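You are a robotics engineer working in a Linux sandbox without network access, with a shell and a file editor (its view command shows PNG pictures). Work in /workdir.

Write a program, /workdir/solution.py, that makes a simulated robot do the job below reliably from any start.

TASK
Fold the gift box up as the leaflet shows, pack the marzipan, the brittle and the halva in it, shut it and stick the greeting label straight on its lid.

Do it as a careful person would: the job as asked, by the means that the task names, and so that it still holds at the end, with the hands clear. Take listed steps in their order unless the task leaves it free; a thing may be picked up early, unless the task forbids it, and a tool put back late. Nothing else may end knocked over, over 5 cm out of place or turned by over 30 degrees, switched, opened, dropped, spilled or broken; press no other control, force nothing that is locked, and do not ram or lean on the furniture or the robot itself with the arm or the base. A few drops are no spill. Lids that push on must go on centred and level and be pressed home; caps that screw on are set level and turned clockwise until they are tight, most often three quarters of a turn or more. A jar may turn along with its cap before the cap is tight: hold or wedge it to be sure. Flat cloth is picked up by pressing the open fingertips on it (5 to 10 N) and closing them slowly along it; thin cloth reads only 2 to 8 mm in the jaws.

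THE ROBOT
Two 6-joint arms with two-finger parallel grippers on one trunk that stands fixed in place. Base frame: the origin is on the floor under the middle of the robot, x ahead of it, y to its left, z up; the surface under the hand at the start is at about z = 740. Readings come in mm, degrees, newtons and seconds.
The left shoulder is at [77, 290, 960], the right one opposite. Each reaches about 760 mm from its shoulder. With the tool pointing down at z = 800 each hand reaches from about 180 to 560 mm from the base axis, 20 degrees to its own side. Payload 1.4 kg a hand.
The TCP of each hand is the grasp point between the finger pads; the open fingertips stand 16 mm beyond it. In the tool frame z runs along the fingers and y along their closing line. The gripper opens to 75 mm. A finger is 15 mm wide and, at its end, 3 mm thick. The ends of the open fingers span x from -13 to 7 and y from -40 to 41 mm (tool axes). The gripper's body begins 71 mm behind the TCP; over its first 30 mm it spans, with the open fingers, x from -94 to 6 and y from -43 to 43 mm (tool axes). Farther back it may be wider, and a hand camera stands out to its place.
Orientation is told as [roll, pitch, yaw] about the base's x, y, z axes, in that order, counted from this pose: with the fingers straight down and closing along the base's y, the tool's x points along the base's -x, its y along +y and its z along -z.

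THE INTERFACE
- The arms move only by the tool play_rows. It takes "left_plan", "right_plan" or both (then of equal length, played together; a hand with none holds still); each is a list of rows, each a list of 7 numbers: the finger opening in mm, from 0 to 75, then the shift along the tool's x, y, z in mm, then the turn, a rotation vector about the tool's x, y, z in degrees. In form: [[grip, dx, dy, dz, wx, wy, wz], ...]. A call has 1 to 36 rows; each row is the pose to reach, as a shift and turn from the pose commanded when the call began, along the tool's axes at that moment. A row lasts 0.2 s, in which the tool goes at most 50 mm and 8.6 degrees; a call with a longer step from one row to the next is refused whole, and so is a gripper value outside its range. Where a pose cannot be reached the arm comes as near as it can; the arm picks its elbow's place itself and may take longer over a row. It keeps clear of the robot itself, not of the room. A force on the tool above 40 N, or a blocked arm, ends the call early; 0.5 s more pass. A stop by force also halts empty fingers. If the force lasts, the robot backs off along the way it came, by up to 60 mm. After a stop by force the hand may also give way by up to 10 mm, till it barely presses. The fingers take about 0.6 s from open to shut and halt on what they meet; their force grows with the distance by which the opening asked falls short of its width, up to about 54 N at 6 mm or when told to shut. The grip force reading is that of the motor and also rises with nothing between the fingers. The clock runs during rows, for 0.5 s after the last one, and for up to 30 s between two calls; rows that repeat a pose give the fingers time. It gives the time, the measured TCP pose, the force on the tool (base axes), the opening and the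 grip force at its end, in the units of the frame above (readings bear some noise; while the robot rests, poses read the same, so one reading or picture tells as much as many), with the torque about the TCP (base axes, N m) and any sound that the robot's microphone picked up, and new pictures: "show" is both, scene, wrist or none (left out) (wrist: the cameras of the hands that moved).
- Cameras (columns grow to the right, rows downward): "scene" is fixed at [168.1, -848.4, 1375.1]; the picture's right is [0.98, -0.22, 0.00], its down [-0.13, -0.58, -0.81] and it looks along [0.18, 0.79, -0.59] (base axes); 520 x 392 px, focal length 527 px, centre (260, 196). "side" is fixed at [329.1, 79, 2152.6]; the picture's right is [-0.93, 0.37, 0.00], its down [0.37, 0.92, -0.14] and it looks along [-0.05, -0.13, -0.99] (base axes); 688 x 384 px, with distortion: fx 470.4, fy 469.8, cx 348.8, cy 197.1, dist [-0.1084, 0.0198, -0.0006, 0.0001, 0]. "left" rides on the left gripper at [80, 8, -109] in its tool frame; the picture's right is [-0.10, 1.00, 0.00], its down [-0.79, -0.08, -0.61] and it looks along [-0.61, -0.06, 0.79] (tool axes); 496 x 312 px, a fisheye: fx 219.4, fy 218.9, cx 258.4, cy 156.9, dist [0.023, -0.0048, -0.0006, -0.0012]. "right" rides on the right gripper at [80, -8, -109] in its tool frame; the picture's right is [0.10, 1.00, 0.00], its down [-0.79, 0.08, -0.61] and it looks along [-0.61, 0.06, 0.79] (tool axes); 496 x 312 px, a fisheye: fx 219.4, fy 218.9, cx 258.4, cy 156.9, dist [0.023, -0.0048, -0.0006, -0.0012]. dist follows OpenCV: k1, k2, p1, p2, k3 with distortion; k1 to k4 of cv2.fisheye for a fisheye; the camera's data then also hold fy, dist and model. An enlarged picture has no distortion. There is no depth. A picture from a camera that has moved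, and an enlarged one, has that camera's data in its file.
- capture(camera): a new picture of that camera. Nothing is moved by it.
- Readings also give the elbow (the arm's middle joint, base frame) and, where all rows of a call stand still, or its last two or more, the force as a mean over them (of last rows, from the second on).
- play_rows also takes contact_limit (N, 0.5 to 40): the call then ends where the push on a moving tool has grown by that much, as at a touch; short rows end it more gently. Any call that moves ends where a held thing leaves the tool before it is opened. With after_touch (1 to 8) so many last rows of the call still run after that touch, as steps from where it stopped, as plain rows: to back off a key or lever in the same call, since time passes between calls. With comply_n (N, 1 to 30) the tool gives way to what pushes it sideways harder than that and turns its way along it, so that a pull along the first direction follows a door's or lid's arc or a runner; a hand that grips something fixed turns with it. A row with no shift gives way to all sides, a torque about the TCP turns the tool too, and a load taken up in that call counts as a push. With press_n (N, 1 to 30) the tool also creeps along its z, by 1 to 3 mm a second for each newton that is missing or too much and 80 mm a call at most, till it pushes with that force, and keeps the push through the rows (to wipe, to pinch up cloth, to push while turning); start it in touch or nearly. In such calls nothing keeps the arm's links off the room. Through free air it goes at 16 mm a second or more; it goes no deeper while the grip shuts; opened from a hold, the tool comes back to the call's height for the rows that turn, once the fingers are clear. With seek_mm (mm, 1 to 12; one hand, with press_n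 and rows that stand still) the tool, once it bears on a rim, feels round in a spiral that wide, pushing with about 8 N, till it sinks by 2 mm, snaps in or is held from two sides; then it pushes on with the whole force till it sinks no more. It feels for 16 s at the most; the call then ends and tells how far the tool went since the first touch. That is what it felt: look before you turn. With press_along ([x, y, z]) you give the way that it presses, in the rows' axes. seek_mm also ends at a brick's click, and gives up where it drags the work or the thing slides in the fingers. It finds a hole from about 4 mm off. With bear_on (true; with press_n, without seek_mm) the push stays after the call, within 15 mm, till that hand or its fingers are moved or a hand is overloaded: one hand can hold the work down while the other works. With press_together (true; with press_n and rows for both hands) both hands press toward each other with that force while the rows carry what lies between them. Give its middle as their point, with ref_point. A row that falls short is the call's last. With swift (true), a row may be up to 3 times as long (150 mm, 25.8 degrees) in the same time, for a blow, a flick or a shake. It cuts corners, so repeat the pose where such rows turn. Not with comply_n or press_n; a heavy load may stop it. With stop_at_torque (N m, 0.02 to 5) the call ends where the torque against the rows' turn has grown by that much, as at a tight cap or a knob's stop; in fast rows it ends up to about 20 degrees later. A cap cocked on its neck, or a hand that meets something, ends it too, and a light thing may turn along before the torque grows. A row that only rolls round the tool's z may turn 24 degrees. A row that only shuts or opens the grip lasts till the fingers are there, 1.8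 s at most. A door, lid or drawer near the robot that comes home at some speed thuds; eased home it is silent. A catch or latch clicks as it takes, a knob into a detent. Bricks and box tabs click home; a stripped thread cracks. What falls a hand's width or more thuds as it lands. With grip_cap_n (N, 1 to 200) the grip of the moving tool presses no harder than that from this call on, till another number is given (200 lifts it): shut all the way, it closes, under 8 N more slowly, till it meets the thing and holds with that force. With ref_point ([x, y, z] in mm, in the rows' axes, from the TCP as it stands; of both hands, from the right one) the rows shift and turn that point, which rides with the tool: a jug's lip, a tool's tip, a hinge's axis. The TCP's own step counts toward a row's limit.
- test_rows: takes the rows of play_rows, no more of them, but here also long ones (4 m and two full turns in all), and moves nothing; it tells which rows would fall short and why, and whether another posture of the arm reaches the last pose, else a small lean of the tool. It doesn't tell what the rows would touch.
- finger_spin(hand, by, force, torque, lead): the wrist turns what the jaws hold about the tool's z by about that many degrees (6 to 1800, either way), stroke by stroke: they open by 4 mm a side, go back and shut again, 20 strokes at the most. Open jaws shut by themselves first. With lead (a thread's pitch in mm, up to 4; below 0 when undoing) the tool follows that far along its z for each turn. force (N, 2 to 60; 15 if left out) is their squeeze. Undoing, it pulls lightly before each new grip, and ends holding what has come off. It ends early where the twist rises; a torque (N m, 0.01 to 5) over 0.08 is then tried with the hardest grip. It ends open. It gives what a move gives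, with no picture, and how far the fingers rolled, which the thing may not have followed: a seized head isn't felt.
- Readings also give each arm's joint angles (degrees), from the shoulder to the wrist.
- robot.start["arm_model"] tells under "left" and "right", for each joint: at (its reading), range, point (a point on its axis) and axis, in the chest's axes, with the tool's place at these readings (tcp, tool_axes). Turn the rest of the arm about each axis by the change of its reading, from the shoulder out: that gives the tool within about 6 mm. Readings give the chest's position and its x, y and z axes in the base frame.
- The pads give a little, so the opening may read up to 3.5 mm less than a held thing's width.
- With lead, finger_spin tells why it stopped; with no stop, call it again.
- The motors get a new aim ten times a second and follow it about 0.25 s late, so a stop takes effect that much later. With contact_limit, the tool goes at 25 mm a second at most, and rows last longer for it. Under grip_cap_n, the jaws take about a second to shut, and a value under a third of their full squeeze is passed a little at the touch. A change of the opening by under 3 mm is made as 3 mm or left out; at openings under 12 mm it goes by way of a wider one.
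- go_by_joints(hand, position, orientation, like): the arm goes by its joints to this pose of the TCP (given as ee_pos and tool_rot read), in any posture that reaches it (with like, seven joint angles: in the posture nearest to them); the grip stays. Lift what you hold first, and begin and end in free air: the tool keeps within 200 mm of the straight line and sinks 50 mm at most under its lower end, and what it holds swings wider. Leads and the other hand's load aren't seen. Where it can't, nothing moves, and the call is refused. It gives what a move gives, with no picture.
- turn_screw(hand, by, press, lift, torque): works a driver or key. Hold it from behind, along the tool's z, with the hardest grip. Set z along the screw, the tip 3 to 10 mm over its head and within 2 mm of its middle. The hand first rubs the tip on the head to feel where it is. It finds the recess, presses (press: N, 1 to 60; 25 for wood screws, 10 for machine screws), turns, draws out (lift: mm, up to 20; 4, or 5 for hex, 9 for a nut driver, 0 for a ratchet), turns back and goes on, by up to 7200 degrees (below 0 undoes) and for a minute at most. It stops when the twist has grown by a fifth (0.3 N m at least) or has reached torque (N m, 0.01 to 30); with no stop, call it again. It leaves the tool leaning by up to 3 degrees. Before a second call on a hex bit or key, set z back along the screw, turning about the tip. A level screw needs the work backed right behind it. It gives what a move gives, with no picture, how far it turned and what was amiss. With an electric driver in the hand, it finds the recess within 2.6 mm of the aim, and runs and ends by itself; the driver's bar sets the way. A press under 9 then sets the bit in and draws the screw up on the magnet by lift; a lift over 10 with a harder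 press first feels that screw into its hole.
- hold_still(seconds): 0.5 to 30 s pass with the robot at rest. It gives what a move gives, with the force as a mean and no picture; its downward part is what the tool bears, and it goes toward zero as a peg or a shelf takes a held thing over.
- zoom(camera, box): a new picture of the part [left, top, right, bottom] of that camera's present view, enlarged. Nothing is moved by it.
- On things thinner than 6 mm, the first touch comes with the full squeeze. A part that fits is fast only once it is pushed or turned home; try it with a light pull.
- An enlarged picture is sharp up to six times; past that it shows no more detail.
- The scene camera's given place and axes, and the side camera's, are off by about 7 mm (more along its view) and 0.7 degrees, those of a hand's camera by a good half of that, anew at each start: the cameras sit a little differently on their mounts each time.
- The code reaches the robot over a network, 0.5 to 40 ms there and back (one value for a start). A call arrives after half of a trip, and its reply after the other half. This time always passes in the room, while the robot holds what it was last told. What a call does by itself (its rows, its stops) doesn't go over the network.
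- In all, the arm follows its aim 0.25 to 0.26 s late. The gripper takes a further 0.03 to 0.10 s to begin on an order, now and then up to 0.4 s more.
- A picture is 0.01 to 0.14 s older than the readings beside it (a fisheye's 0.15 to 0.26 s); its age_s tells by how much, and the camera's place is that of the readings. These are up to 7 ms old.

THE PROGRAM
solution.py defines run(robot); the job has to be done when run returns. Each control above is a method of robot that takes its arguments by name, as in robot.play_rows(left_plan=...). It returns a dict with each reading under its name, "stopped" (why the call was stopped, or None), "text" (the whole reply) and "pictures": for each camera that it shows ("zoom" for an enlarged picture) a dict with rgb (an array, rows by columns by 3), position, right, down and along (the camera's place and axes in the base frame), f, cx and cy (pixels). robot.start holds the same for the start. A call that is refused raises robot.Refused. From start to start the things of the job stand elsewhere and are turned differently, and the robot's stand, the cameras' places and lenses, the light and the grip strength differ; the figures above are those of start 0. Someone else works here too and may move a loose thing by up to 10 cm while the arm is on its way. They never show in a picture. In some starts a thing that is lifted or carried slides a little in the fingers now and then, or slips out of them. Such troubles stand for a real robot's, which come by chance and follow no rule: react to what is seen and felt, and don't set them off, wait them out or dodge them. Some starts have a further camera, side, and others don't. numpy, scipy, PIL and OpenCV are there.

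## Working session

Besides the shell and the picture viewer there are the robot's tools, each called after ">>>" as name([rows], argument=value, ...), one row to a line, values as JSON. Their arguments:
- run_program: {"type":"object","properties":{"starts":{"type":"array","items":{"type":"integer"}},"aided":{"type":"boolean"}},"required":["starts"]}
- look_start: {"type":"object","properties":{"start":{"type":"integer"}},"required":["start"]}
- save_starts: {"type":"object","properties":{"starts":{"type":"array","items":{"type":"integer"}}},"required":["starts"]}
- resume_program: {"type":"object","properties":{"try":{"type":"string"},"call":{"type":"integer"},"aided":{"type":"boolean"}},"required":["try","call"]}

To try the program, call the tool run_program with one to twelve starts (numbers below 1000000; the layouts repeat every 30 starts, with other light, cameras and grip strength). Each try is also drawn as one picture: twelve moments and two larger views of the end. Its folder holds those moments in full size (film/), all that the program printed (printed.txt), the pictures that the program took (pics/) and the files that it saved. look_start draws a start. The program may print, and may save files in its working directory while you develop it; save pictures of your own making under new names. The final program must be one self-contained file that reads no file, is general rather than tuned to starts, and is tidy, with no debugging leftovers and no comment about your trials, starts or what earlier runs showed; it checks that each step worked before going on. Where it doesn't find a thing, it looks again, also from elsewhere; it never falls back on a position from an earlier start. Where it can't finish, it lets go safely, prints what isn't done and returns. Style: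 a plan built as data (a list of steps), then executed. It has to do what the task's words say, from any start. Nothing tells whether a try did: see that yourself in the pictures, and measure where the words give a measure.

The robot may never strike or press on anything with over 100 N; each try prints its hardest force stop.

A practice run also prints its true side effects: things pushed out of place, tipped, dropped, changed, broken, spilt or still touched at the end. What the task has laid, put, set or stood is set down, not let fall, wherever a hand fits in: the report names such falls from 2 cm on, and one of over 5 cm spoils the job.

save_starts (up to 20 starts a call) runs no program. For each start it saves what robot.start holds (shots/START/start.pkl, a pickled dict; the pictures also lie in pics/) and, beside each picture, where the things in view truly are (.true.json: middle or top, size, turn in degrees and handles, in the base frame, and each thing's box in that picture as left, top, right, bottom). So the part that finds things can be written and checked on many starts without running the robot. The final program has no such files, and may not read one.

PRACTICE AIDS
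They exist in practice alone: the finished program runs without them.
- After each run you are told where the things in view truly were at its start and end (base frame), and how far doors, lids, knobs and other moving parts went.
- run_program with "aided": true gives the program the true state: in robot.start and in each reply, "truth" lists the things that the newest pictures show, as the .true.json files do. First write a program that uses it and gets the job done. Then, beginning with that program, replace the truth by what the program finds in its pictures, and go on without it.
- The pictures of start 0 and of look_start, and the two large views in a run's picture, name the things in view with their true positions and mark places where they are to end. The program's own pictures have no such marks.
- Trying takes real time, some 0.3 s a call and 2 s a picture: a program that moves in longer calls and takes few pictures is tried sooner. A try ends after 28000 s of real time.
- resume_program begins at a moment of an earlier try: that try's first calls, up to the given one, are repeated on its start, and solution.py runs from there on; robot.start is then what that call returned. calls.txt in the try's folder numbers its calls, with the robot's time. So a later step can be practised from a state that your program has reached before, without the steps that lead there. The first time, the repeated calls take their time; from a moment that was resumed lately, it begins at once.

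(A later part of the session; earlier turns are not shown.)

```bash
cd /workdir; mkdir -p v; python3 -c "
from PIL import Image
ims=[Image.open(f'shots/{i}/pics/000_scene.png') for i in range(30)]
print([im.size for im in ims])
for k in range(0,30,12):
    W=Image.new('RGB',(520*4,392*3))
    for j,im in enumerate(ims[k:k+12]):
        W.paste(im,((j%4)*520,(j//4)*392))
    W.save(f'v/scenes{k}.png')
ims[0].resize((1560,1176),Image.LANCZOS).save('v/s0.png')
"
python3 -c "
import json,glob
for i in range(30):
    T={}
    for f in glob.glob(f'shots/{i}/pics/*.true.json'):
        for t in json.load(open(f))['things']: T[t['name']]=t
    s=f'{i:2d} '
    for n in ['gift box','sweets board','greeting label']:
        t=T.get(n); s+=f\"{n[:6]} {t['centre']} {t['size']} {t['yaw']} | \" if t else n+' none | '
    print(s)
    s='      '
    for n in ['marzipan','brittle','halva']:
        t=T.get(n); s+=f\"{n[:6]} {t['centre']} {t['size']} {t['yaw']} | \" if t else n+' none | '
    print(s, T['gift box inside']['size'])
    print('      ',[n for n in T if not n.startswith('gift box') and n not in ('marzipan','brittle','halva','sweets board','greeting label')], len(T))
"
```

```text
[(520, 392), (520, 392), (520, 392), (520, 392), (520, 392), (520, 392), (520, 392), (520, 392), (520, 392), (520, 392), (520, 392), (520, 392), (520, 392), (520, 392), (520, 392), (520, 392), (520, 392), (520, 392), (520, 392), (520, 392), (520, 392), (520, 392), (520, 392), (520, 392), (520, 392), (520, 392), (520, 392), (520, 392), (520, 392), (520, 392)]
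 0 gift b [288.0, -128.0, 741.0] [196.0, 123.0, 3.0] -97.0 | sweets [322.0, 230.0, 744.0] [130.0, 250.0, 8.0] -87.0 | greeti [409.0, -408.0, 815.0] [60.0, 85.0, 0.0] -119.0 | 
      marzip [240.0, 225.0, 757.0] [100.0, 32.0, 18.0] -91.0 | brittl [322.0, 230.0, 756.0] [75.0, 42.0, 17.0] -87.0 | halva [404.0, 234.0, 757.0] [60.0, 46.0, 18.0] -83.0 |  [152.0, 96.0]
       [] 16
 1 gift b [379.0, -35.0, 741.0] [196.0, 123.0, 3.0] -93.0 | sweets board none | greeti [468.0, -422.0, 815.0] [60.0, 85.0, 0.0] -89.0 | 
      marzip [504.0, 319.0, 757.0] [100.0, 32.0, 18.0] -117.0 | brittl [580.0, 286.0, 756.0] [75.0, 42.0, 17.0] -113.0 | halva [655.0, 254.0, 757.0] [60.0, 46.0, 18.0] -109.0 |  [152.0, 96.0]
       [] 16
 2 gift b [274.0, 2.0, 741.0] [196.0, 123.0, 3.0] -118.0 | sweets board none | greeti [330.0, -393.0, 815.0] [60.0, 85.0, 0.0] -87.0 | 
      marzip [409.0, 416.0, 757.0] [100.0, 32.0, 18.0] -167.0 | brittl [433.0, 337.0, 756.0] [75.0, 42.0, 17.0] -163.0 | halva [457.0, 259.0, 757.0] [60.0, 46.0, 18.0] -159.0 |  [152.0, 96.0]
       [] 16
 3 gift b [235.0, -115.0, 741.0] [196.0, 123.0, 3.0] -93.0 | sweets [328.0, 255.0, 744.0] [130.0, 250.0, 8.0] 93.0 | greeti [377.0, -392.0, 815.0] [60.0, 85.0, 0.0] -105.0 | 
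      marzip [410.0, 258.0, 757.0] [100.0, 32.0, 18.0] 89.0 | brittl [328.0, 255.0, 756.0] [75.0, 42.0, 17.0] 93.0 | halva [246.0, 251.0, 757.0] [60.0, 46.0, 18.0] 97.0 |  [152.0, 96.0]
       [] 16
 4 gift b [397.0, -82.0, 741.0] [196.0, 123.0, 3.0] -120.0 | sweets [425.0, 217.0, 744.0] [130.0, 250.0, 8.0] -71.0 | greeti [511.0, -388.0, 815.0] [60.0, 85.0, 0.0] -97.0 | 
      marzip [347.0, 191.0, 757.0] [100.0, 32.0, 18.0] -75.0 | brittl [425.0, 217.0, 756.0] [75.0, 42.0, 17.0] -71.0 | halva [503.0, 244.0, 757.0] [60.0, 46.0, 18.0] -67.0 |  [152.0, 96.0]
       ['label feeder'] 16
 5 gift b [242.0, -21.0, 741.0] [196.0, 123.0, 3.0] -92.0 | sweets [271.0, 364.0, 744.0] [130.0, 250.0, 8.0] -139.0 | greeti [380.0, -342.0, 815.0] [60.0, 85.0, 0.0] -79.0 | 
      marzip [218.0, 426.0, 757.0] [100.0, 32.0, 18.0] -143.0 | brittl [271.0, 364.0, 756.0] [75.0, 42.0, 17.0] -139.0 | halva [324.0, 302.0, 757.0] [60.0, 46.0, 18.0] -135.0 |  [152.0, 96.0]
       [] 16
 6 gift b [304.0, 100.0, 741.0] [196.0, 123.0, 3.0] -58.0 | sweets board none | greeti [412.0, -290.0, 815.0] [60.0, 85.0, 0.0] -85.0 | 
      marzip [520.0, 433.0, 757.0] [100.0, 32.0, 18.0] 88.0 | brittl [438.0, 430.0, 756.0] [75.0, 42.0, 17.0] 92.0 | halva [356.0, 426.0, 757.0] [60.0, 46.0, 18.0] 96.0 |  [152.0, 96.0]
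       [] 16
 7 gift b [317.0, -31.0, 741.0] [196.0, 123.0, 3.0] -97.0 | sweets board none | greeti [469.0, -362.0, 815.0] [60.0, 85.0, 0.0] -106.0 | 
      marzip [570.0, 432.0, 757.0] [100.0, 32.0, 18.0] 165.0 | brittl [555.0, 351.0, 756.0] [75.0, 42.0, 17.0] 169.0 | halva [539.0, 271.0, 757.0] [60.0, 46.0, 18.0] 173.0 |  [152.0, 96.0]
       [] 16
 8 gift b [258.0, -9.0, 741.0] [196.0, 123.0, 3.0] -86.0 | sweets board none | greeti [393.0, -468.0, 815.0] [60.0, 85.0, 0.0] -68.0 | 
      marzip [607.0, 224.0, 757.0] [100.0, 32.0, 18.0] 82.0 | brittl [525.0, 230.0, 756.0] [75.0, 42.0, 17.0] 86.0 | halva [443.0, 235.0, 757.0] [60.0, 46.0, 18.0] 90.0 |  [152.0, 96.0]
       [] 16
 9 gift b [295.0, -152.0, 741.0] [196.0, 123.0, 3.0] -67.0 | sweets board none | greeti [431.0, -374.0, 815.0] [60.0, 85.0, 0.0] -119.0 | 
      marzip [382.0, 201.0, 757.0] [100.0, 32.0, 18.0] 37.0 | brittl [328.0, 263.0, 756.0] [75.0, 42.0, 17.0] 41.0 | halva [275.0, 325.0, 757.0] [60.0, 46.0, 18.0] 45.0 |  [152.0, 96.0]
       [] 16
10 gift b [279.0, -105.0, 741.0] [196.0, 123.0, 3.0] -87.0 | sweets [313.0, 267.0, 744.0] [130.0, 250.0, 8.0] -131.0 | greeti [416.0, -462.0, 815.0] [60.0, 85.0, 0.0] -74.0 | 
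      marzip [251.0, 321.0, 757.0] [100.0, 32.0, 18.0] -135.0 | brittl [313.0, 267.0, 756.0] [75.0, 42.0, 17.0] -131.0 | halva [374.0, 212.0, 757.0] [60.0, 46.0, 18.0] -127.0 |  [152.0, 96.0]
       [] 16
11 gift b [276.0, -7.0, 741.0] [196.0, 123.0, 3.0] -69.0 | sweets [381.0, 374.0, 744.0] [130.0, 250.0, 8.0] 98.0 | greeti [389.0, -301.0, 815.0] [60.0, 85.0, 0.0] -114.0 | 
      marzip [462.0, 385.0, 757.0] [100.0, 32.0, 18.0] 94.0 | brittl [381.0, 374.0, 756.0] [75.0, 42.0, 17.0] 98.0 | halva [300.0, 362.0, 757.0] [60.0, 46.0, 18.0] 102.0 |  [152.0, 96.0]
       ['label feeder'] 16
12 gift b [462.0, -98.0, 741.0] [196.0, 123.0, 3.0] -119.0 | sweets board none | greeti [551.0, -481.0, 815.0] [60.0, 85.0, 0.0] -109.0 | 
      marzip [439.0, 326.0, 757.0] [100.0, 32.0, 18.0] -134.0 | brittl [501.0, 274.0, 756.0] [75.0, 42.0, 17.0] -130.0 | halva [564.0, 221.0, 757.0] [60.0, 46.0, 18.0] -126.0 |  [152.0, 96.0]
       [] 16
13 gift b [299.0, -137.0, 741.0] [196.0, 123.0, 3.0] -62.0 | sweets [345.0, 213.0, 744.0] [130.0, 250.0, 8.0] -47.0 | greeti [399.0, -476.0, 815.0] [60.0, 85.0, 0.0] -98.0 | 
      marzip [285.0, 157.0, 757.0] [100.0, 32.0, 18.0] -51.0 | brittl [345.0, 213.0, 756.0] [75.0, 42.0, 17.0] -47.0 | halva [405.0, 269.0, 757.0] [60.0, 46.0, 18.0] -43.0 |  [152.0, 96.0]
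       [] 16
14 gift b [282.0, 16.0, 741.0] [196.0, 123.0, 3.0] -84.0 | sweets board none | greeti [376.0, -433.0, 815.0] [60.0, 85.0, 0.0] -75.0 | 
      marzip [546.0, 367.0, 757.0] [100.0, 32.0, 18.0] 127.0 | brittl [484.0, 313.0, 756.0] [75.0, 42.0, 17.0] 131.0 | halva [423.0, 259.0, 757.0] [60.0, 46.0, 18.0] 135.0 |  [152.0, 96.0]
       [] 16
15 gift b [315.0, -141.0, 741.0] [196.0, 123.0, 3.0] -86.0 | sweets [352.0, 276.0, 744.0] [130.0, 250.0, 8.0] 35.0 | greeti [422.0, -417.0, 815.0] [60.0, 85.0, 0.0] -112.0 | 
      marzip [399.0, 208.0, 757.0] [100.0, 32.0, 18.0] 31.0 | brittl [352.0, 276.0, 756.0] [75.0, 42.0, 17.0] 35.0 | halva [305.0, 343.0, 757.0] [60.0, 46.0, 18.0] 39.0 |  [152.0, 96.0]
       [] 16
16 gift b [360.0, -109.0, 741.0] [196.0, 123.0, 3.0] -98.0 | sweets board none | greeti [468.0, -413.0, 815.0] [60.0, 85.0, 0.0] -117.0 | 
      marzip [457.0, 222.0, 757.0] [100.0, 32.0, 18.0] -10.0 | brittl [465.0, 304.0, 756.0] [75.0, 42.0, 17.0] -6.0 | halva [473.0, 385.0, 757.0] [60.0, 46.0, 18.0] -2.0 |  [152.0, 96.0]
       [] 16
17 gift b [317.0, 89.0, 741.0] [196.0, 123.0, 3.0] -98.0 | sweets board none | greeti [489.0, -292.0, 815.0] [60.0, 85.0, 0.0] -121.0 | 
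      marzip [505.0, 296.0, 757.0] [100.0, 32.0, 18.0] 37.0 | brittl [451.0, 358.0, 756.0] [75.0, 42.0, 17.0] 41.0 | halva [397.0, 420.0, 757.0] [60.0, 46.0, 18.0] 45.0 |  [152.0, 96.0]
       [] 16
18 gift b [345.0, -86.0, 741.0] [196.0, 123.0, 3.0] -72.0 | sweets [421.0, 325.0, 744.0] [130.0, 250.0, 8.0] 100.0 | greeti [434.0, -405.0, 815.0] [60.0, 85.0, 0.0] -100.0 | 
      marzip [502.0, 339.0, 757.0] [100.0, 32.0, 18.0] 96.0 | brittl [421.0, 325.0, 756.0] [75.0, 42.0, 17.0] 100.0 | halva [340.0, 312.0, 757.0] [60.0, 46.0, 18.0] 104.0 |  [152.0, 96.0]
       [] 16
19 gift b [258.0, 31.0, 741.0] [196.0, 123.0, 3.0] -86.0 | sweets board none | greeti [415.0, -344.0, 815.0] [60.0, 85.0, 0.0] -117.0 | 
      marzip [436.0, 293.0, 757.0] [100.0, 32.0, 18.0] 13.0 | brittl [412.0, 371.0, 756.0] [75.0, 42.0, 17.0] 17.0 | halva [388.0, 450.0, 757.0] [60.0, 46.0, 18.0] 21.0 |  [152.0, 96.0]
       [] 16
20 gift b [268.0, -120.0, 741.0] [196.0, 123.0, 3.0] -88.0 | sweets board none | greeti [432.0, -492.0, 815.0] [60.0, 85.0, 0.0] -72.0 | 
      marzip [515.0, 185.0, 757.0] [100.0, 32.0, 18.0] 81.0 | brittl [433.0, 192.0, 756.0] [75.0, 42.0, 17.0] 85.0 | halva [351.0, 199.0, 757.0] [60.0, 46.0, 18.0] 89.0 |  [152.0, 96.0]
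       [] 16
21 gift b [409.0, 16.0, 741.0] [196.0, 123.0, 3.0] -86.0 | sweets board none | greeti [570.0, -330.0, 815.0] [60.0, 85.0, 0.0] -71.0 | 
      marzip [442.0, 343.0, 757.0] [100.0, 32.0, 18.0] -70.0 | brittl [517.0, 377.0, 756.0] [75.0, 42.0, 17.0] -66.0 | halva [592.0, 410.0, 757.0] [60.0, 46.0, 18.0] -62.0 |  [152.0, 96.0]
       [] 16
22 gift b [341.0, -159.0, 741.0] [196.0, 123.0, 3.0] -71.0 | sweets board none | greeti [448.0, -483.0, 815.0] [60.0, 85.0, 0.0] -95.0 | 
      marzip [557.0, 341.0, 757.0] [100.0, 32.0, 18.0] 153.0 | brittl [525.0, 266.0, 756.0] [75.0, 42.0, 17.0] 157.0 | halva [493.0, 191.0, 757.0] [60.0, 46.0, 18.0] 161.0 |  [152.0, 96.0]
       [] 16
23 gift b [450.0, -157.0, 741.0] [196.0, 123.0, 3.0] -101.0 | sweets board none | greeti [526.0, -475.0, 815.0] [60.0, 85.0, 0.0] -83.0 | 
      marzip [431.0, 278.0, 757.0] [100.0, 32.0, 18.0] -125.0 | brittl [502.0, 236.0, 756.0] [75.0, 42.0, 17.0] -121.0 | halva [572.0, 194.0, 757.0] [60.0, 46.0, 18.0] -117.0 |  [152.0, 96.0]
       [] 16
24 gift b [348.0, -42.0, 741.0] [196.0, 123.0, 3.0] -106.0 | sweets [337.0, 328.0, 744.0] [130.0, 250.0, 8.0] 30.0 | greeti [483.0, -408.0, 815.0] [60.0, 85.0, 0.0] -76.0 | 
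      marzip [378.0, 258.0, 757.0] [100.0, 32.0, 18.0] 26.0 | brittl [337.0, 328.0, 756.0] [75.0, 42.0, 17.0] 30.0 | halva [296.0, 399.0, 757.0] [60.0, 46.0, 18.0] 34.0 |  [152.0, 96.0]
       [] 16
25 gift b [353.0, -28.0, 741.0] [196.0, 123.0, 3.0] -98.0 | sweets board none | greeti [479.0, -349.0, 815.0] [60.0, 85.0, 0.0] -63.0 | 
      marzip [530.0, 301.0, 757.0] [100.0, 32.0, 18.0] -23.0 | brittl [557.0, 379.0, 756.0] [75.0, 42.0, 17.0] -19.0 | halva [584.0, 456.0, 757.0] [60.0, 46.0, 18.0] -15.0 |  [152.0, 96.0]
       [] 16
26 gift b [288.0, 24.0, 741.0] [196.0, 123.0, 3.0] -116.0 | sweets [316.0, 351.0, 744.0] [130.0, 250.0, 8.0] -88.0 | greeti [424.0, -353.0, 815.0] [60.0, 85.0, 0.0] -89.0 | 
      marzip [234.0, 349.0, 757.0] [100.0, 32.0, 18.0] -92.0 | brittl [316.0, 351.0, 756.0] [75.0, 42.0, 17.0] -88.0 | halva [398.0, 353.0, 757.0] [60.0, 46.0, 18.0] -84.0 |  [152.0, 96.0]
       [] 16
27 gift b [310.0, -24.0, 741.0] [196.0, 123.0, 3.0] -80.0 | sweets [464.0, 296.0, 744.0] [130.0, 250.0, 8.0] 42.0 | greeti [472.0, -388.0, 815.0] [60.0, 85.0, 0.0] -75.0 | 
      marzip [519.0, 235.0, 757.0] [100.0, 32.0, 18.0] 38.0 | brittl [464.0, 296.0, 756.0] [75.0, 42.0, 17.0] 42.0 | halva [409.0, 357.0, 757.0] [60.0, 46.0, 18.0] 46.0 |  [152.0, 96.0]
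       [] 16
28 gift b [329.0, 10.0, 741.0] [196.0, 123.0, 3.0] -86.0 | sweets board none | greeti [449.0, -299.0, 815.0] [60.0, 85.0, 0.0] -61.0 | 
      marzip [450.0, 361.0, 757.0] [100.0, 32.0, 18.0] -63.0 | brittl [520.0, 404.0, 756.0] [75.0, 42.0, 17.0] -59.0 | halva [590.0, 446.0, 757.0] [60.0, 46.0, 18.0] -55.0 |  [152.0, 96.0]
       [] 16
29 gift b [428.0, -21.0, 741.0] [196.0, 123.0, 3.0] -73.0 | sweets board none | greeti [573.0, -425.0, 815.0] [60.0, 85.0, 0.0] -109.0 | 
      marzip [554.0, 326.0, 757.0] [100.0, 32.0, 18.0] -114.0 | brittl [632.0, 298.0, 756.0] [75.0, 42.0, 17.0] -110.0 | halva [709.0, 271.0, 757.0] [60.0, 46.0, 18.0] -106.0 |  [152.0, 96.0]
       [] 16
```

View /workdir/v/scenes0.png

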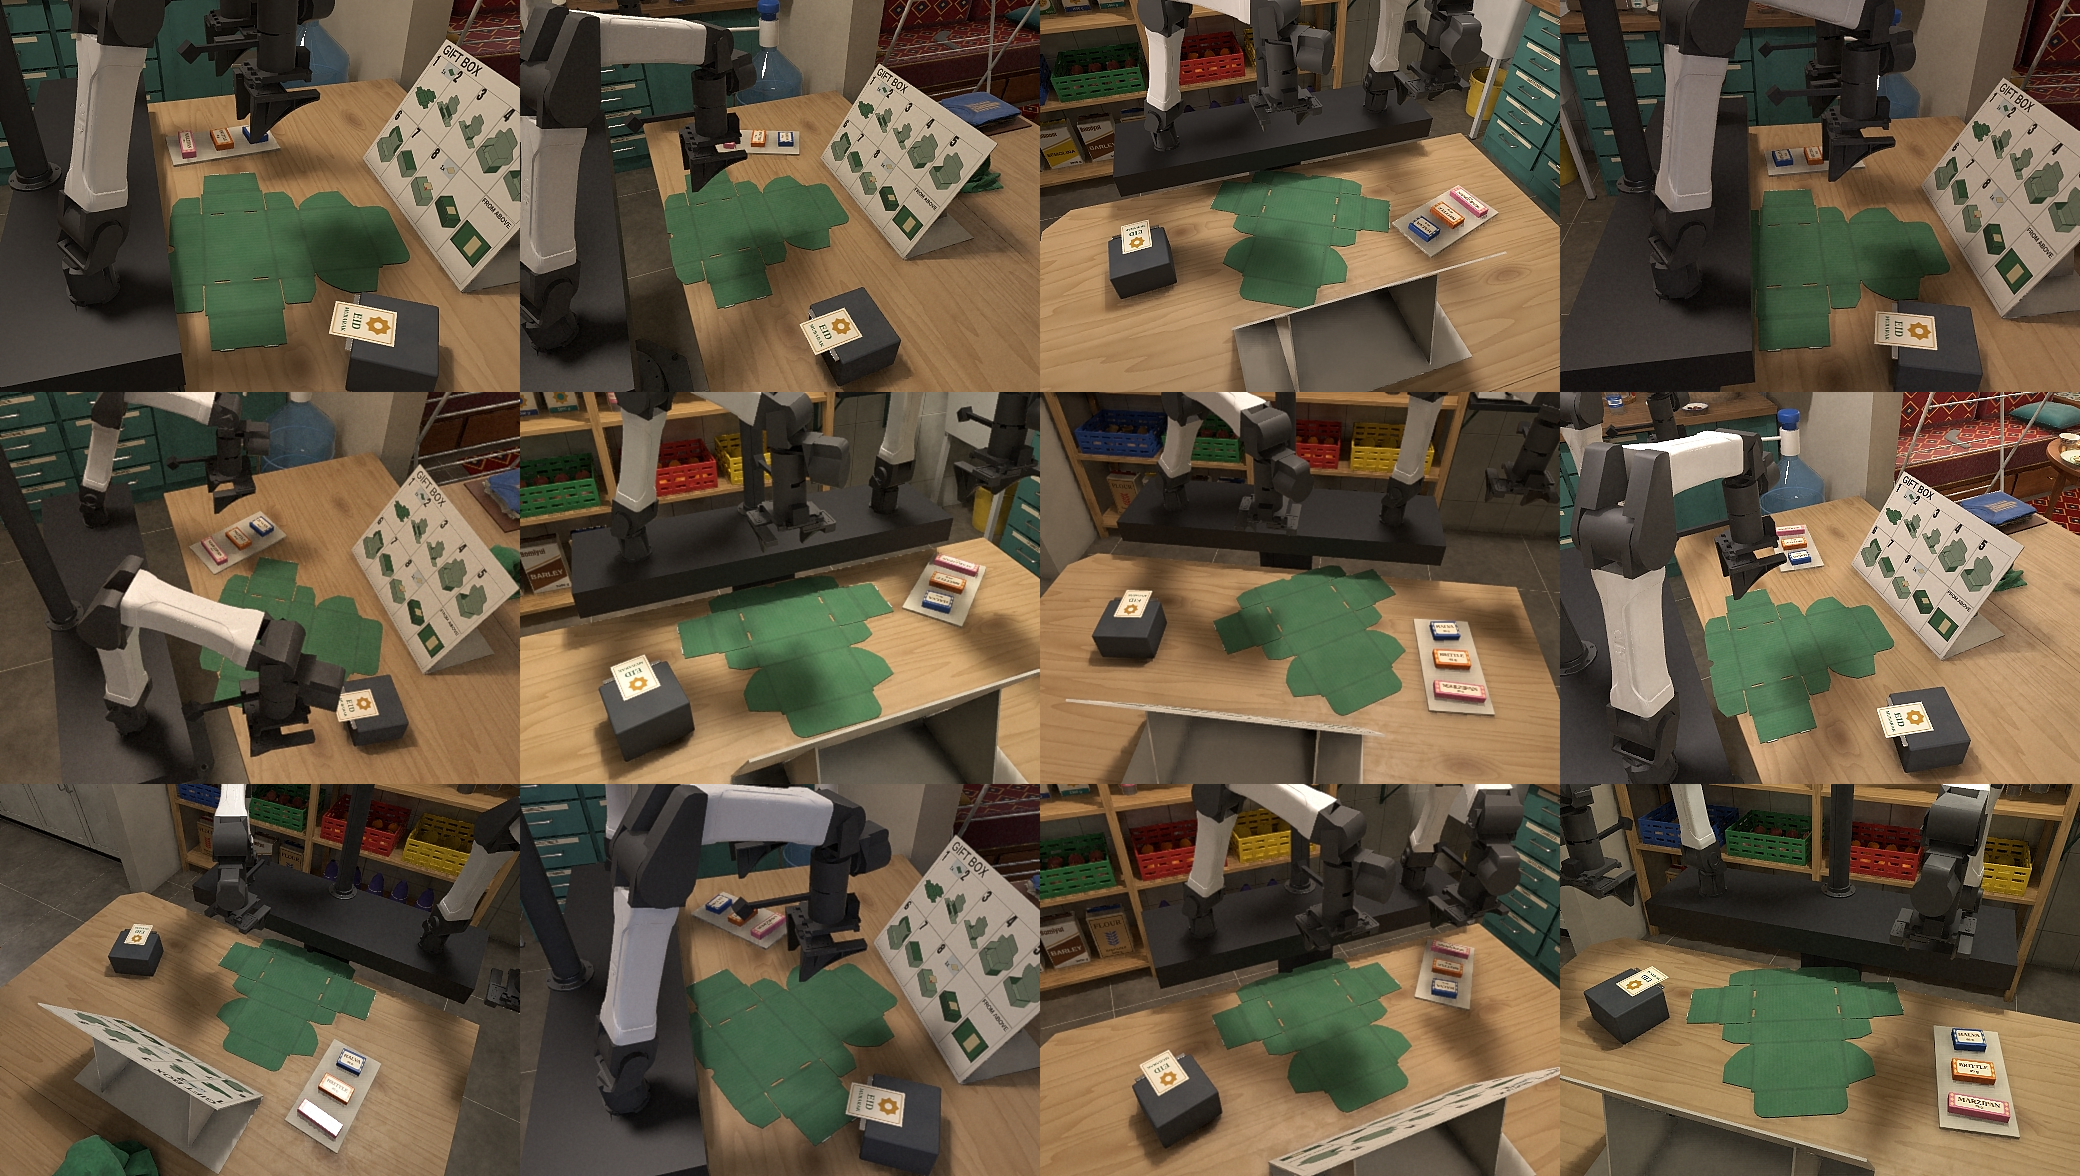

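View /workdir/v/s0.png

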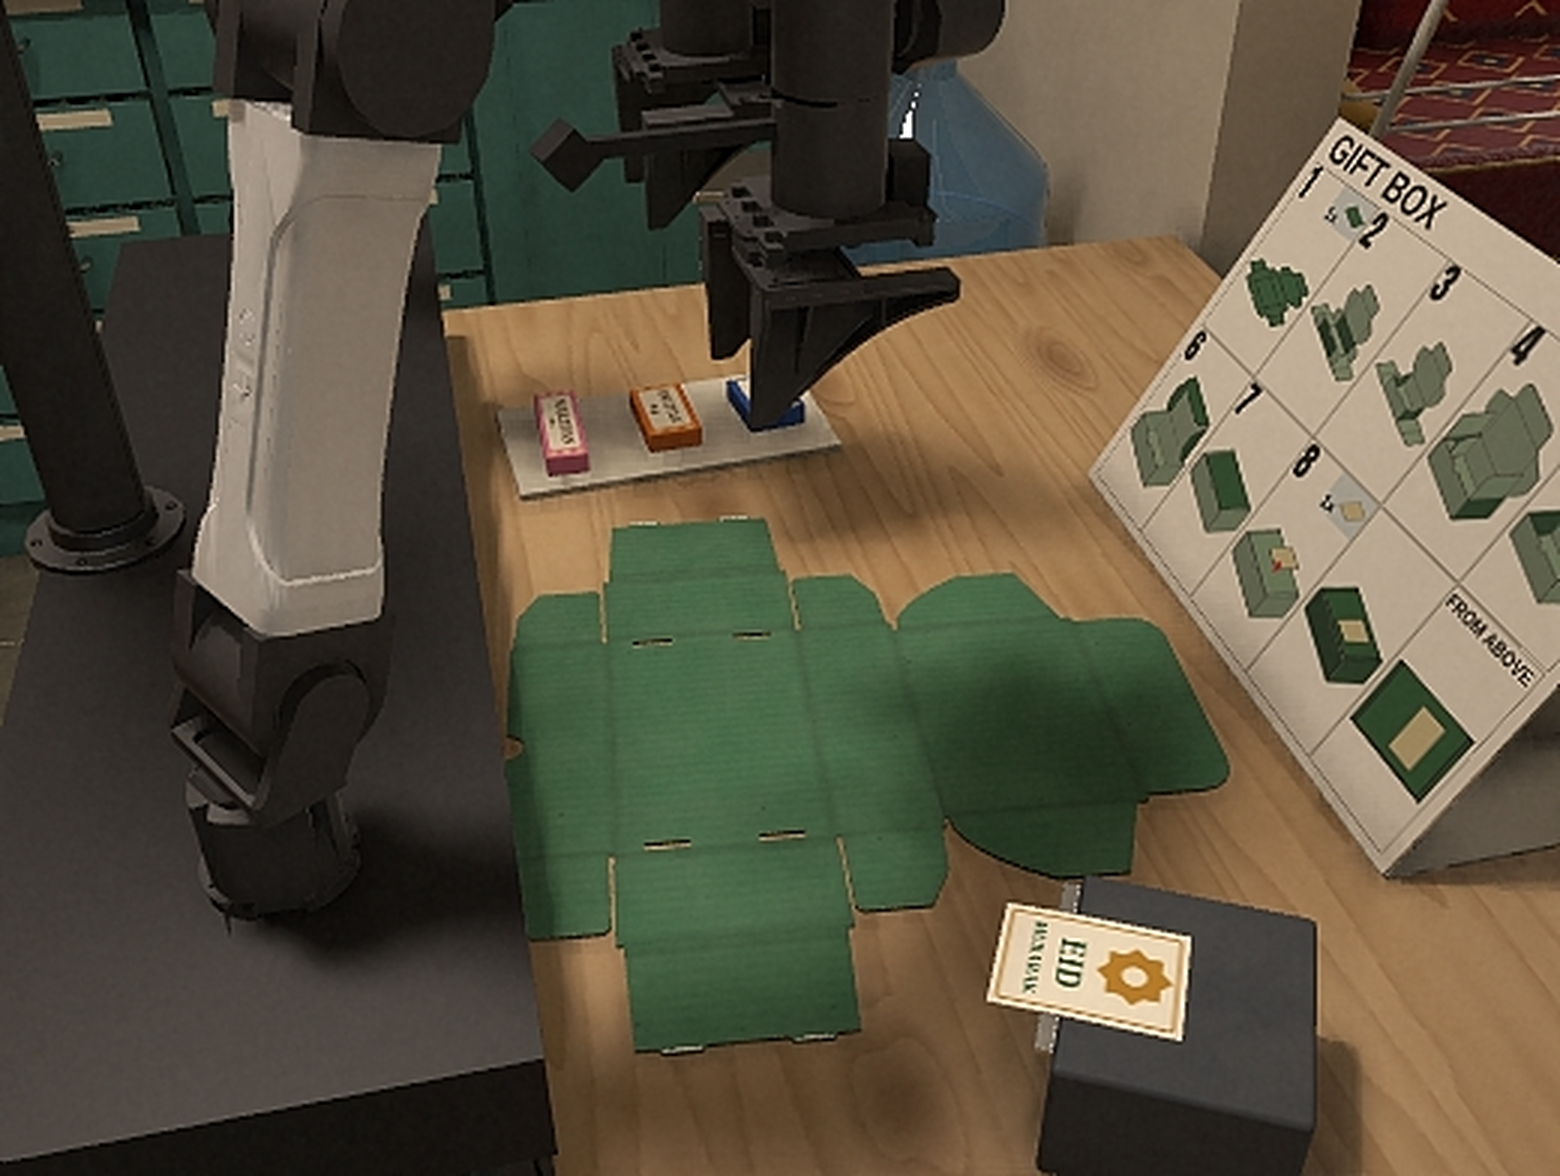

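```bash
cd /workdir; cat > solution.py <<'EOF'
import numpy as np, pickle, json
from PIL import Image
def run(robot):
    print([m for m in dir(robot) if not m.startswith('_')])
    print(robot.start.keys())
    for t in robot.start.get('truth', []): print(t)
    k=0
    for cam,box in [('scene',[360,30,520,300]),('scene',[370,50,480,160]),('scene',[440,100,520,220]),('scene',[360,105,460,225]),('scene',[420,180,520,290]),
                ('scene',[160,165,290,263]),('scene',[160,255,290,355]),('scene',[270,170,420,300]),('scene',[320,280,450,390]),('scene',[160,0,330,160]),
                ('side',[120,160,270,340])]:
        r=robot.zoom(camera=cam,box=box)
        p=r['pictures']['zoom']
        print(k,r['text'],{a:(b if a!='rgb' else b.shape) for a,b in p.items()})
        k+=1
EOF
```

```text
(no output)
```

>>> run_program(starts=[0], aided=true)

```text
start 0: the program ran to its end; ended at 0 s after 11 calls; force stops 0; side effects: none; picture: runs/003_start0/film.png
truly, at the start (base frame, mm): gift box middle [288.0, -128.0, 741.0], turned -97.0 degrees; marzipan middle [240.0, 225.0, 757.0], turned -91.0 degrees; gift box inside top [292.0, -128.0, 743.0], turned -97.0 degrees; brittle middle [322.0, 230.0, 756.0], turned -87.0 degrees; halva middle [404.0, 234.0, 757.0], turned -83.0 degrees; greeting label middle [409.0, -408.0, 815.0], turned -119.0 degrees; gift box left inner wall middle [312.0, 70.0, 741.0], turned to 0.0 degrees (shut 90.0, open 0.0); gift box back wall middle [381.0, -139.0, 741.0], turned to -0.0 degrees (shut 90.0, open 0.0); sweets board middle [322.0, 230.0, 744.0], turned -87.0 degrees; gift box left wall top middle [308.0, 36.0, 741.0], turned to 0.0 degrees (shut 90.0, open 0.0); gift box front wall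 middle [196.0, -117.0, 741.0], turned to 0.0 degrees (shut 90.0, open 0.0); gift box left outer wall middle [304.0, 1.0, 741.0], turned to 0.0 degrees (shut 90.0, open 0.0); gift box left back ear middle [394.0, -17.0, 741.0], turned to 0.0 degrees (shut 90.0, open 0.0); gift box right outer wall middle [273.0, -257.0, 741.0], turned to 0.0 degrees (shut 90.0, open 0.0); gift box right back ear middle [365.0, -260.0, 741.0], turned to 0.0 degrees (shut 90.0, open 0.0); gift box left front ear middle [212.0, 5.0, 741.0], turned to -0.0 degrees (shut 90.0, open 0.0)
truly, at the end (base frame, mm): gift box middle [288.0, -128.0, 741.0], turned -97.0 degrees; marzipan middle [240.0, 225.0, 757.0], turned -91.0 degrees; gift box inside top [292.0, -128.0, 743.0], turned -97.0 degrees; brittle middle [322.0, 230.0, 756.0], turned -87.0 degrees; halva middle [404.0, 234.0, 757.0], turned -83.0 degrees; greeting label middle [409.0, -408.0, 815.0], turned -119.0 degrees; gift box left inner wall middle [312.0, 70.0, 741.0], turned to 0.0 degrees (shut 90.0, open 0.0); gift box back wall middle [381.0, -139.0, 741.0], turned to -0.0 degrees (shut 90.0, open 0.0); sweets board middle [322.0, 230.0, 744.0], turned -87.0 degrees; gift box left wall top middle [308.0, 36.0, 741.0], turned to 0.0 degrees (shut 90.0, open 0.0); gift box front wall middle [196.0, -117.0, 741.0], turned to 0.0 degrees (shut 90.0, open 0.0); gift box left outer wall middle [304.0, 1.0, 741.0], turned to 0.0 degrees (shut 90.0, open 0.0); gift box left back ear middle [394.0, -17.0, 741.0], turned to 0.0 degrees (shut 90.0, open 0.0); gift box right outer wall middle [273.0, -257.0, 741.0], turned to 0.0 degrees (shut 90.0, open 0.0); gift box right back ear middle [365.0, -260.0, 741.0], turned to 0.0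 degrees (shut 90.0, open 0.0); gift box left front ear middle [212.0, 5.0, 741.0], turned to -0.0 degrees (shut 90.0, open 0.0)
truly, parts that move: gift box left inner wall turns from 90 (shut) to 0 (open) degrees: 0 at the start, 0 to 0 on the way, 0 at the end; gift box back wall turns from 90 (shut) to 0 (open) degrees: -0 at the start, -0 to -0 on the way, -0 at the end; gift box left wall top turns from 90 (shut) to 0 (open) degrees: 0 at the start, 0 to 0 on the way, 0 at the end; gift box front wall turns from 90 (shut) to 0 (open) degrees: 0 at the start, 0 to 0 on the way, 0 at the end; gift box left outer wall turns from 90 (shut) to 0 (open) degrees: 0 at the start, 0 to 0 on the way, 0 at the end; gift box left back ear turns from 90 (shut) to 0 (open) degrees: 0 at the start, 0 to 0 on the way, 0 at the end; gift box right outer wall turns from 90 (shut) to 0 (open) degrees: 0 at the start, 0 to 0 on the way, 0 at the end; gift box right back ear turns from 90 (shut) to 0 (open) degrees: 0 at the start, 0 to 0 on the way, 0 at the end
': -329.3, 'cy': 313.6, 'age_s': 0.04, 'rgb': (392, 520, 3)}
3 3.27 times; it has an f, cx and cy of its own {'position': array([ 168.1, -848.4, 1375.1]), 'right': array([ 0.9757, -0.2191,  0.    ]), 'down': array([-0.1294, -0.5763, -0.8069]), 'along': array([ 0.1768,  0.7873, -0.5907]), 'f': 1720.1, 'cx': -230.0, 'cy': 297.3, 'age_s': 0.037, 'rgb': (392, 520, 3)}
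4 3.56 times; it has an f, cx and cy of its own {'position': array([ 168.1, -848.4, 1375.1]), 'right': array([ 0.9757, -0.2191,  0.    ]), 'down': array([-0.1294, -0.5763, -0.8069]), 'along': array([ 0.1768,  0.7873, -0.5907]), 'f': 1876.5, 'cx': -406.5, 'cy': 57.0, 'age_s': 0.034, 'rgb': (392, 520, 3)}
5 4.00 times; it has an f, cx and cy of its own {'position': array([ 168.1, -848.4, 1375.1]), 'right': array([ 0.9757, -0.2191,  0.    ]), 'down': array([-0.1294, -0.5763, -0.8069]), 'along': array([ 0.1768,  0.7873, -0.5907]), 'f': 2106.2, 'cx': 400.0, 'cy': 124.0, 'age_s': 0.02, 'rgb': (392, 520, 3)}
6 3.92 times; it has an f, cx and cy of its own {'position': array([ 168.1, -848.4, 1375.1]), 'right': array([ 0.9757, -0.2191,  0.    ]), 'down': array([-0.1294, -0.5763, -0.8069]), 'along': array([ 0.1768,  0.7873, -0.5907]), 'f': 2064.1, 'cx': 397.2, 'cy': -231.3, 'age_s': 0.017, 'rgb': (392, 520, 3)}
7 3.02 times; it has an f, cx and cy of its own {'position': array([ 168.1, -848.4, 1375.1]), 'right': array([ 0.9757, -0.2191,  0.    ]), 'down': array([-0.1294, -0.5763, -0.8069]), 'along': array([ 0.1768,  0.7873, -0.5907]), 'f': 1587.8, 'cx': 3.7, 'cy': 78.4, 'age_s': 0.047, 'rgb': (392, 520, 3)}
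8 3.56 times; it has an f, cx and cy of its own {'position': array([ 168.1, -848.4, 1375.1]), 'right': array([ 0.9757, -0.2191,  0.    ]), 'down': array([-0.1294, -0.5763, -0.8069]), 'along': array([ 0.1768,  0.7873, -0.5907]), 'f': 1876.5, 'cx': -185.5, 'cy': -299.3, 'age_s': 0.044, 'rgb': (392, 520, 3)}
9 2.45 times; it has an f, cx and cy of its own {'position': array([ 168.1, -848.4, 1375.1]), 'right': array([ 0.9757, -0.2191,  0.    ]), 'down': array([-0.1294, -0.5763, -0.8069]), 'along': array([ 0.1768,  0.7873, -0.5907]), 'f': 1290.1, 'cx': 296.8, 'cy': 480.2, 'age_s': 0.041, 'rgb': (392, 520, 3)}
10 2.05 times; it has an f, cx and cy of its own {'position': array([ 329.1,   79. , 2152.6]), 'right': array([-0.9281,  0.3725,  0.    ]), 'down': array([ 0.3688,  0.919 , -0.1395]), 'along': array([-0.0519, -0.1294, -0.9902]), 'f': 963.2, 'cx': 668.0, 'cy': 77.9, 'age_s': 0.024, 'rgb': (382, 688, 3)}
```

```bash
cd /workdir; ls runs/003_start0 runs/003_start0/*/; head -c 6000 runs/003_start0/printed.txt; cat runs/003_start0/calls.txt; python3 -c "
from PIL import Image
import glob
fs=sorted(glob.glob('runs/003_start0/pics/*zoom*.png'))
print(fs)
W=Image.new('RGB',(520*3,392*2))
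for j,f in enumerate(fs[:5]+fs[10:11]):
    W.paste(Image.open(f),((j%3)*520,(j//3)*392))
W.save('v/a.png')
W=Image.new('RGB',(520*3,392*2))
for j,f in enumerate(fs[5:10]):
    W.paste(Image.open(f),((j%3)*520,(j//3)*392))
W.save('v/b.png')
"
```

```text
runs/003_start0:
calls.txt
film
film.png
pics
printed.txt
solution.py

runs/003_start0/film/:
00_0s.png
01_0s.png
02_0s.png
03_0s.png
04_0s.png
05_0s.png
06_0s.png
07_0s.png
08_0s.png
09_0s.png
10_0s.png
11_0s.png

runs/003_start0/pics/:
000_left.json
000_left.png
000_right.json
000_right.png
000_scene.json
000_scene.png
000_side.json
000_side.png
001_zoom.json
001_zoom.png
002_zoom.json
002_zoom.png
003_zoom.json
003_zoom.png
004_zoom.json
004_zoom.png
005_zoom.json
005_zoom.png
006_zoom.json
006_zoom.png
007_zoom.json
007_zoom.png
008_zoom.json
008_zoom.png
009_zoom.json
009_zoom.png
010_zoom.json
010_zoom.png
011_zoom.json
011_zoom.png
['Refused', 'start']
dict_keys(['stopped', 'text', 't', 'left_ee_pos', 'left_tool_rot', 'left_wrist_force', 'left_wrist_torque', 'left_finger_gap', 'left_grip_force', 'left_joint angles', 'left_elbow', 'right_ee_pos', 'right_tool_rot', 'right_wrist_force', 'right_wrist_torque', 'right_finger_gap', 'right_grip_force', 'right_joint angles', 'right_elbow', 'chest position', 'chest axes', 'truth', 'pictures', 'arm_model'])
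{'name': 'gift box', 'centre': [288.0, -128.0, 741.0], 'size': [196.0, 123.0, 3.0], 'yaw': -97.0, 'tilt': 0, 'foot_top_z': [740.0, 743.0]}
{'name': 'marzipan', 'centre': [240.0, 225.0, 757.0], 'size': [100.0, 32.0, 18.0], 'yaw': -91.0, 'tilt': 0, 'foot_top_z': [748.0, 766.0]}
{'name': 'gift box inside', 'top': [292.0, -128.0, 743.0], 'size': [152.0, 96.0], 'yaw': -97.0}
{'name': 'brittle', 'centre': [322.0, 230.0, 756.0], 'size': [75.0, 42.0, 17.0], 'yaw': -87.0, 'tilt': 0, 'foot_top_z': [748.0, 765.0]}
{'name': 'halva', 'centre': [404.0, 234.0, 757.0], 'size': [60.0, 46.0, 18.0], 'yaw': -83.0, 'tilt': 0, 'foot_top_z': [748.0, 766.0]}
{'name': 'greeting label', 'centre': [409.0, -408.0, 815.0], 'size': [60.0, 85.0, 0.0], 'yaw': -119.0, 'tilt': 0, 'foot_top_z': [814.0, 816.0]}
{'name': 'gift box left inner wall', 'centre': [312.0, 70.0, 741.0], 'handles': [[315.0, 93.0, 741.0]], 'moves': 'turns', 'axis': [0.99, -0.12, 0.0], 'pivot': [308.0, 39.0, 741.0], 'now': 0.0, 'shut_open': [90.0, 0.0]}
{'name': 'gift box back wall', 'centre': [381.0, -139.0, 741.0], 'moves': 'turns', 'axis': [-0.12, -0.99, 0.0], 'pivot': [349.0, -135.0, 741.0], 'now': -0.0, 'shut_open': [90.0, 0.0]}
{'name': 'sweets board', 'centre': [322.0, 230.0, 744.0], 'size': [130.0, 250.0, 8.0], 'yaw': -87.0, 'tilt': 0, 'foot_top_z': [740.0, 748.0]}
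{'name': 'gift box left wall top', 'centre': [308.0, 36.0, 741.0], 'moves': 'turns', 'axis': [0.99, -0.12, 0.0], 'pivot': [308.0, 32.0, 741.0], 'now': 0.0, 'shut_open': [90.0, 0.0]}
{'name': 'gift box front wall', 'centre': [196.0, -117.0, 741.0], 'moves': 'turns', 'axis': [0.12, 0.99, 0.0], 'pivot': [227.0, -121.0, 741.0], 'now': 0.0, 'shut_open': [90.0, 0.0]}
{'name': 'gift box left outer wall', 'centre': [304.0, 1.0, 741.0], 'moves': 'turns', 'axis': [0.99, -0.12, 0.0], 'pivot': [300.0, -30.0, 741.0], 'now': 0.0, 'shut_open': [90.0, 0.0]}
{'name': 'gift box left back ear', 'centre': [394.0, -17.0, 741.0], 'handles': [[393.0, 5.0, 741.0]], 'moves': 'turns', 'axis': [0.99, -0.12, 0.0], 'pivot': [393.0, -45.0, 741.0], 'now': 0.0, 'shut_open': [90.0, 0.0]}
{'name': 'gift box right outer wall', 'centre': [273.0, -257.0, 741.0], 'moves': 'turns', 'axis': [-0.99, 0.12, 0.0], 'pivot': [276.0, -226.0, 741.0], 'now': 0.0, 'shut_open': [90.0, 0.0]}
{'name': 'gift box right back ear', 'centre': [365.0, -260.0, 741.0], 'handles': [[358.0, -282.0, 741.0]], 'moves': 'turns', 'axis': [-0.99, 0.12, 0.0], 'pivot': [370.0, -233.0, 741.0], 'now': 0.0, 'shut_open': [90.0, 0.0]}
{'name': 'gift box left front ear', 'centre': [212.0, 5.0, 741.0], 'handles': [[218.0, 26.0, 741.0]], 'moves': 'turns', 'axis': [0.99, -0.12, 0.0], 'pivot': [207.0, -23.0, 741.0], 'now': -0.0, 'shut_open': [90.0, 0.0]}
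0 1.45 times; it has an f, cx and cy of its own {'position': array([ 168.1, -848.4, 1375.1]), 'right': array([ 0.9757, -0.2191,  0.    ]), 'down': array([-0.1294, -0.5763, -0.8069]), 'along': array([ 0.1768,  0.7873, -0.5907]), 'f': 764.5, 'cx': 142.5, 'cy': 241.0, 'age_s': 0.046, 'rgb': (392, 520, 3)}
1 3.56 times; it has an f, cx and cy of its own {'position': array([ 168.1, -848.4, 1375.1]), 'right': array([ 0.9757, -0.2191,  0.    ]), 'down': array([-0.1294, -0.5763, -0.8069]), 'along': array([ 0.1768,  0.7873, -0.5907]), 'f': 1876.5, 'cx': -328.0, 'cy': 520.3, 'age_s': 0.043, 'rgb': (392, 520, 3)}
2 3.27 times; it has an f, cx and cy of its own {'position': array([ 168.1, -848.4, 1375.1]), 'right': array([ 0.9757, -0.2191,  0.    ]), 'down': array([-0.1294, -0.5763, -0.8069]), 'along': array([ 0.1768,  0.7873, -0.5907]), 'f': 1720.1, 'cx': -329.3, 'cy': 313.6, 'age_s': 0.04, 'rgb': (392, 520, 3)}
3 3.27 times; it has an f, cx and cy of its own {'position': array([ 168.1, -848.4, 1375.1]), 'right': array([ 0.9757, -0.2191,  0.    ]), 'down': array([-0.1294, -0.5763, -0.8069]), 'along': array([ 0.1768,  0.7873, -0.5907]), 'f': 1720.1, 'cx': -230.0, 'cy': 297.3, 'age_s': 0.037, 'rgb': (392, 520, 3)}
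4 3.56 times; it has an f, cx and cy of its own {'position': array([ 168.1, -848.4, 1375.1]), 'right': array([ 0.9757, -0.2191,  0.    ]), 'down': array([-0.1294, -0.5763, -0.8069]), 'along': array([ 0.1768,  0.7873, -0.5907]), 'f': 1876.5, 'cx': -406.5, 'cy': 57.0, 'age_s': 0.034, 'rgb': (392, 520, 3)}
5 4.00 times; it has an f, cx and cy of its own {'position': array([ 168.1, -848.4, 1375.1]), 'right': array([ 0.9757, -0.2191,  0.    ]), 'down': array([-0.1294, -0.5763, -0.8069]), 'along': array([ 0.1768,  0.7873, -0.5907]), 'f': 2106.2, 'cx': 400.0, 'cy': 124.0, 'age_s': 0.02, 'rgb': (392, 520, 3)}
6 3.92 times; it has an f, cx and cy of its own {'position': array([ 168.1, -848.4, 1375.1]), 'right': array([ 0.9757, -0.2191,  0.    ]), 'down': array([-0.1294, -0.5763, -0.8069]), 'along': array([ 0.1768,  0.7873, -0.5907]), 'f': 2064.1, 'cx': 397.2, 'cy': -231.3, 'age_s': 0.017, 'rgb': (392, 520, 3)}
7 3.02 times; it has an f, cx and cy of its own {'position': array([ 168.1, -848.4, 1375.1]), 'right': array([ 0.9757, -0.2191,  0.    ]), 'down': array([-0.1294, -0.5763, -0.8069]), 'along': array([ 0.1768,  0.7873, -0.5907]), 'f': 1587.8, 'cx': 3.7, 'cy': 78.4, 'age_s': 0.047, 'rgb': (392, 520, 3)}
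8 3.56 times; it has an f, cx and cy of its own {'position': array([ 168.1, -848.4, 1375.1]), 'right': array([ 0.9757, -0.2191,  0.    ]), 'down': array([-0.1294, -0.5763, -0.8069]), 'along': array([ 0.1768,  0.7873, -0.5907]), 'f': 1876.5, 'cx': -185.5, 'cy': -299.3, 'age_s': 0.044, 'rgb': (392, 520, 3)}
9 2.45 times; it has an f, cx and cy of its own {'position': array([ 168.1, -848.4, 1375.1]), 'right':1 0.1 s zoom
2 0.1 s zoom
3 0.1 s zoom
4 0.1 s zoom
5 0.2 s zoom
6 0.2 s zoom
7 0.2 s zoom
8 0.3 s zoom
9 0.3 s zoom
10 0.3 s zoom
11 0.3 s zoom
['runs/003_start0/pics/001_zoom.png', 'runs/003_start0/pics/002_zoom.png', 'runs/003_start0/pics/003_zoom.png', 'runs/003_start0/pics/004_zoom.png', 'runs/003_start0/pics/005_zoom.png', 'runs/003_start0/pics/006_zoom.png', 'runs/003_start0/pics/007_zoom.png', 'runs/003_start0/pics/008_zoom.png', 'runs/003_start0/pics/009_zoom.png', 'runs/003_start0/pics/010_zoom.png', 'runs/003_start0/pics/011_zoom.png']
```

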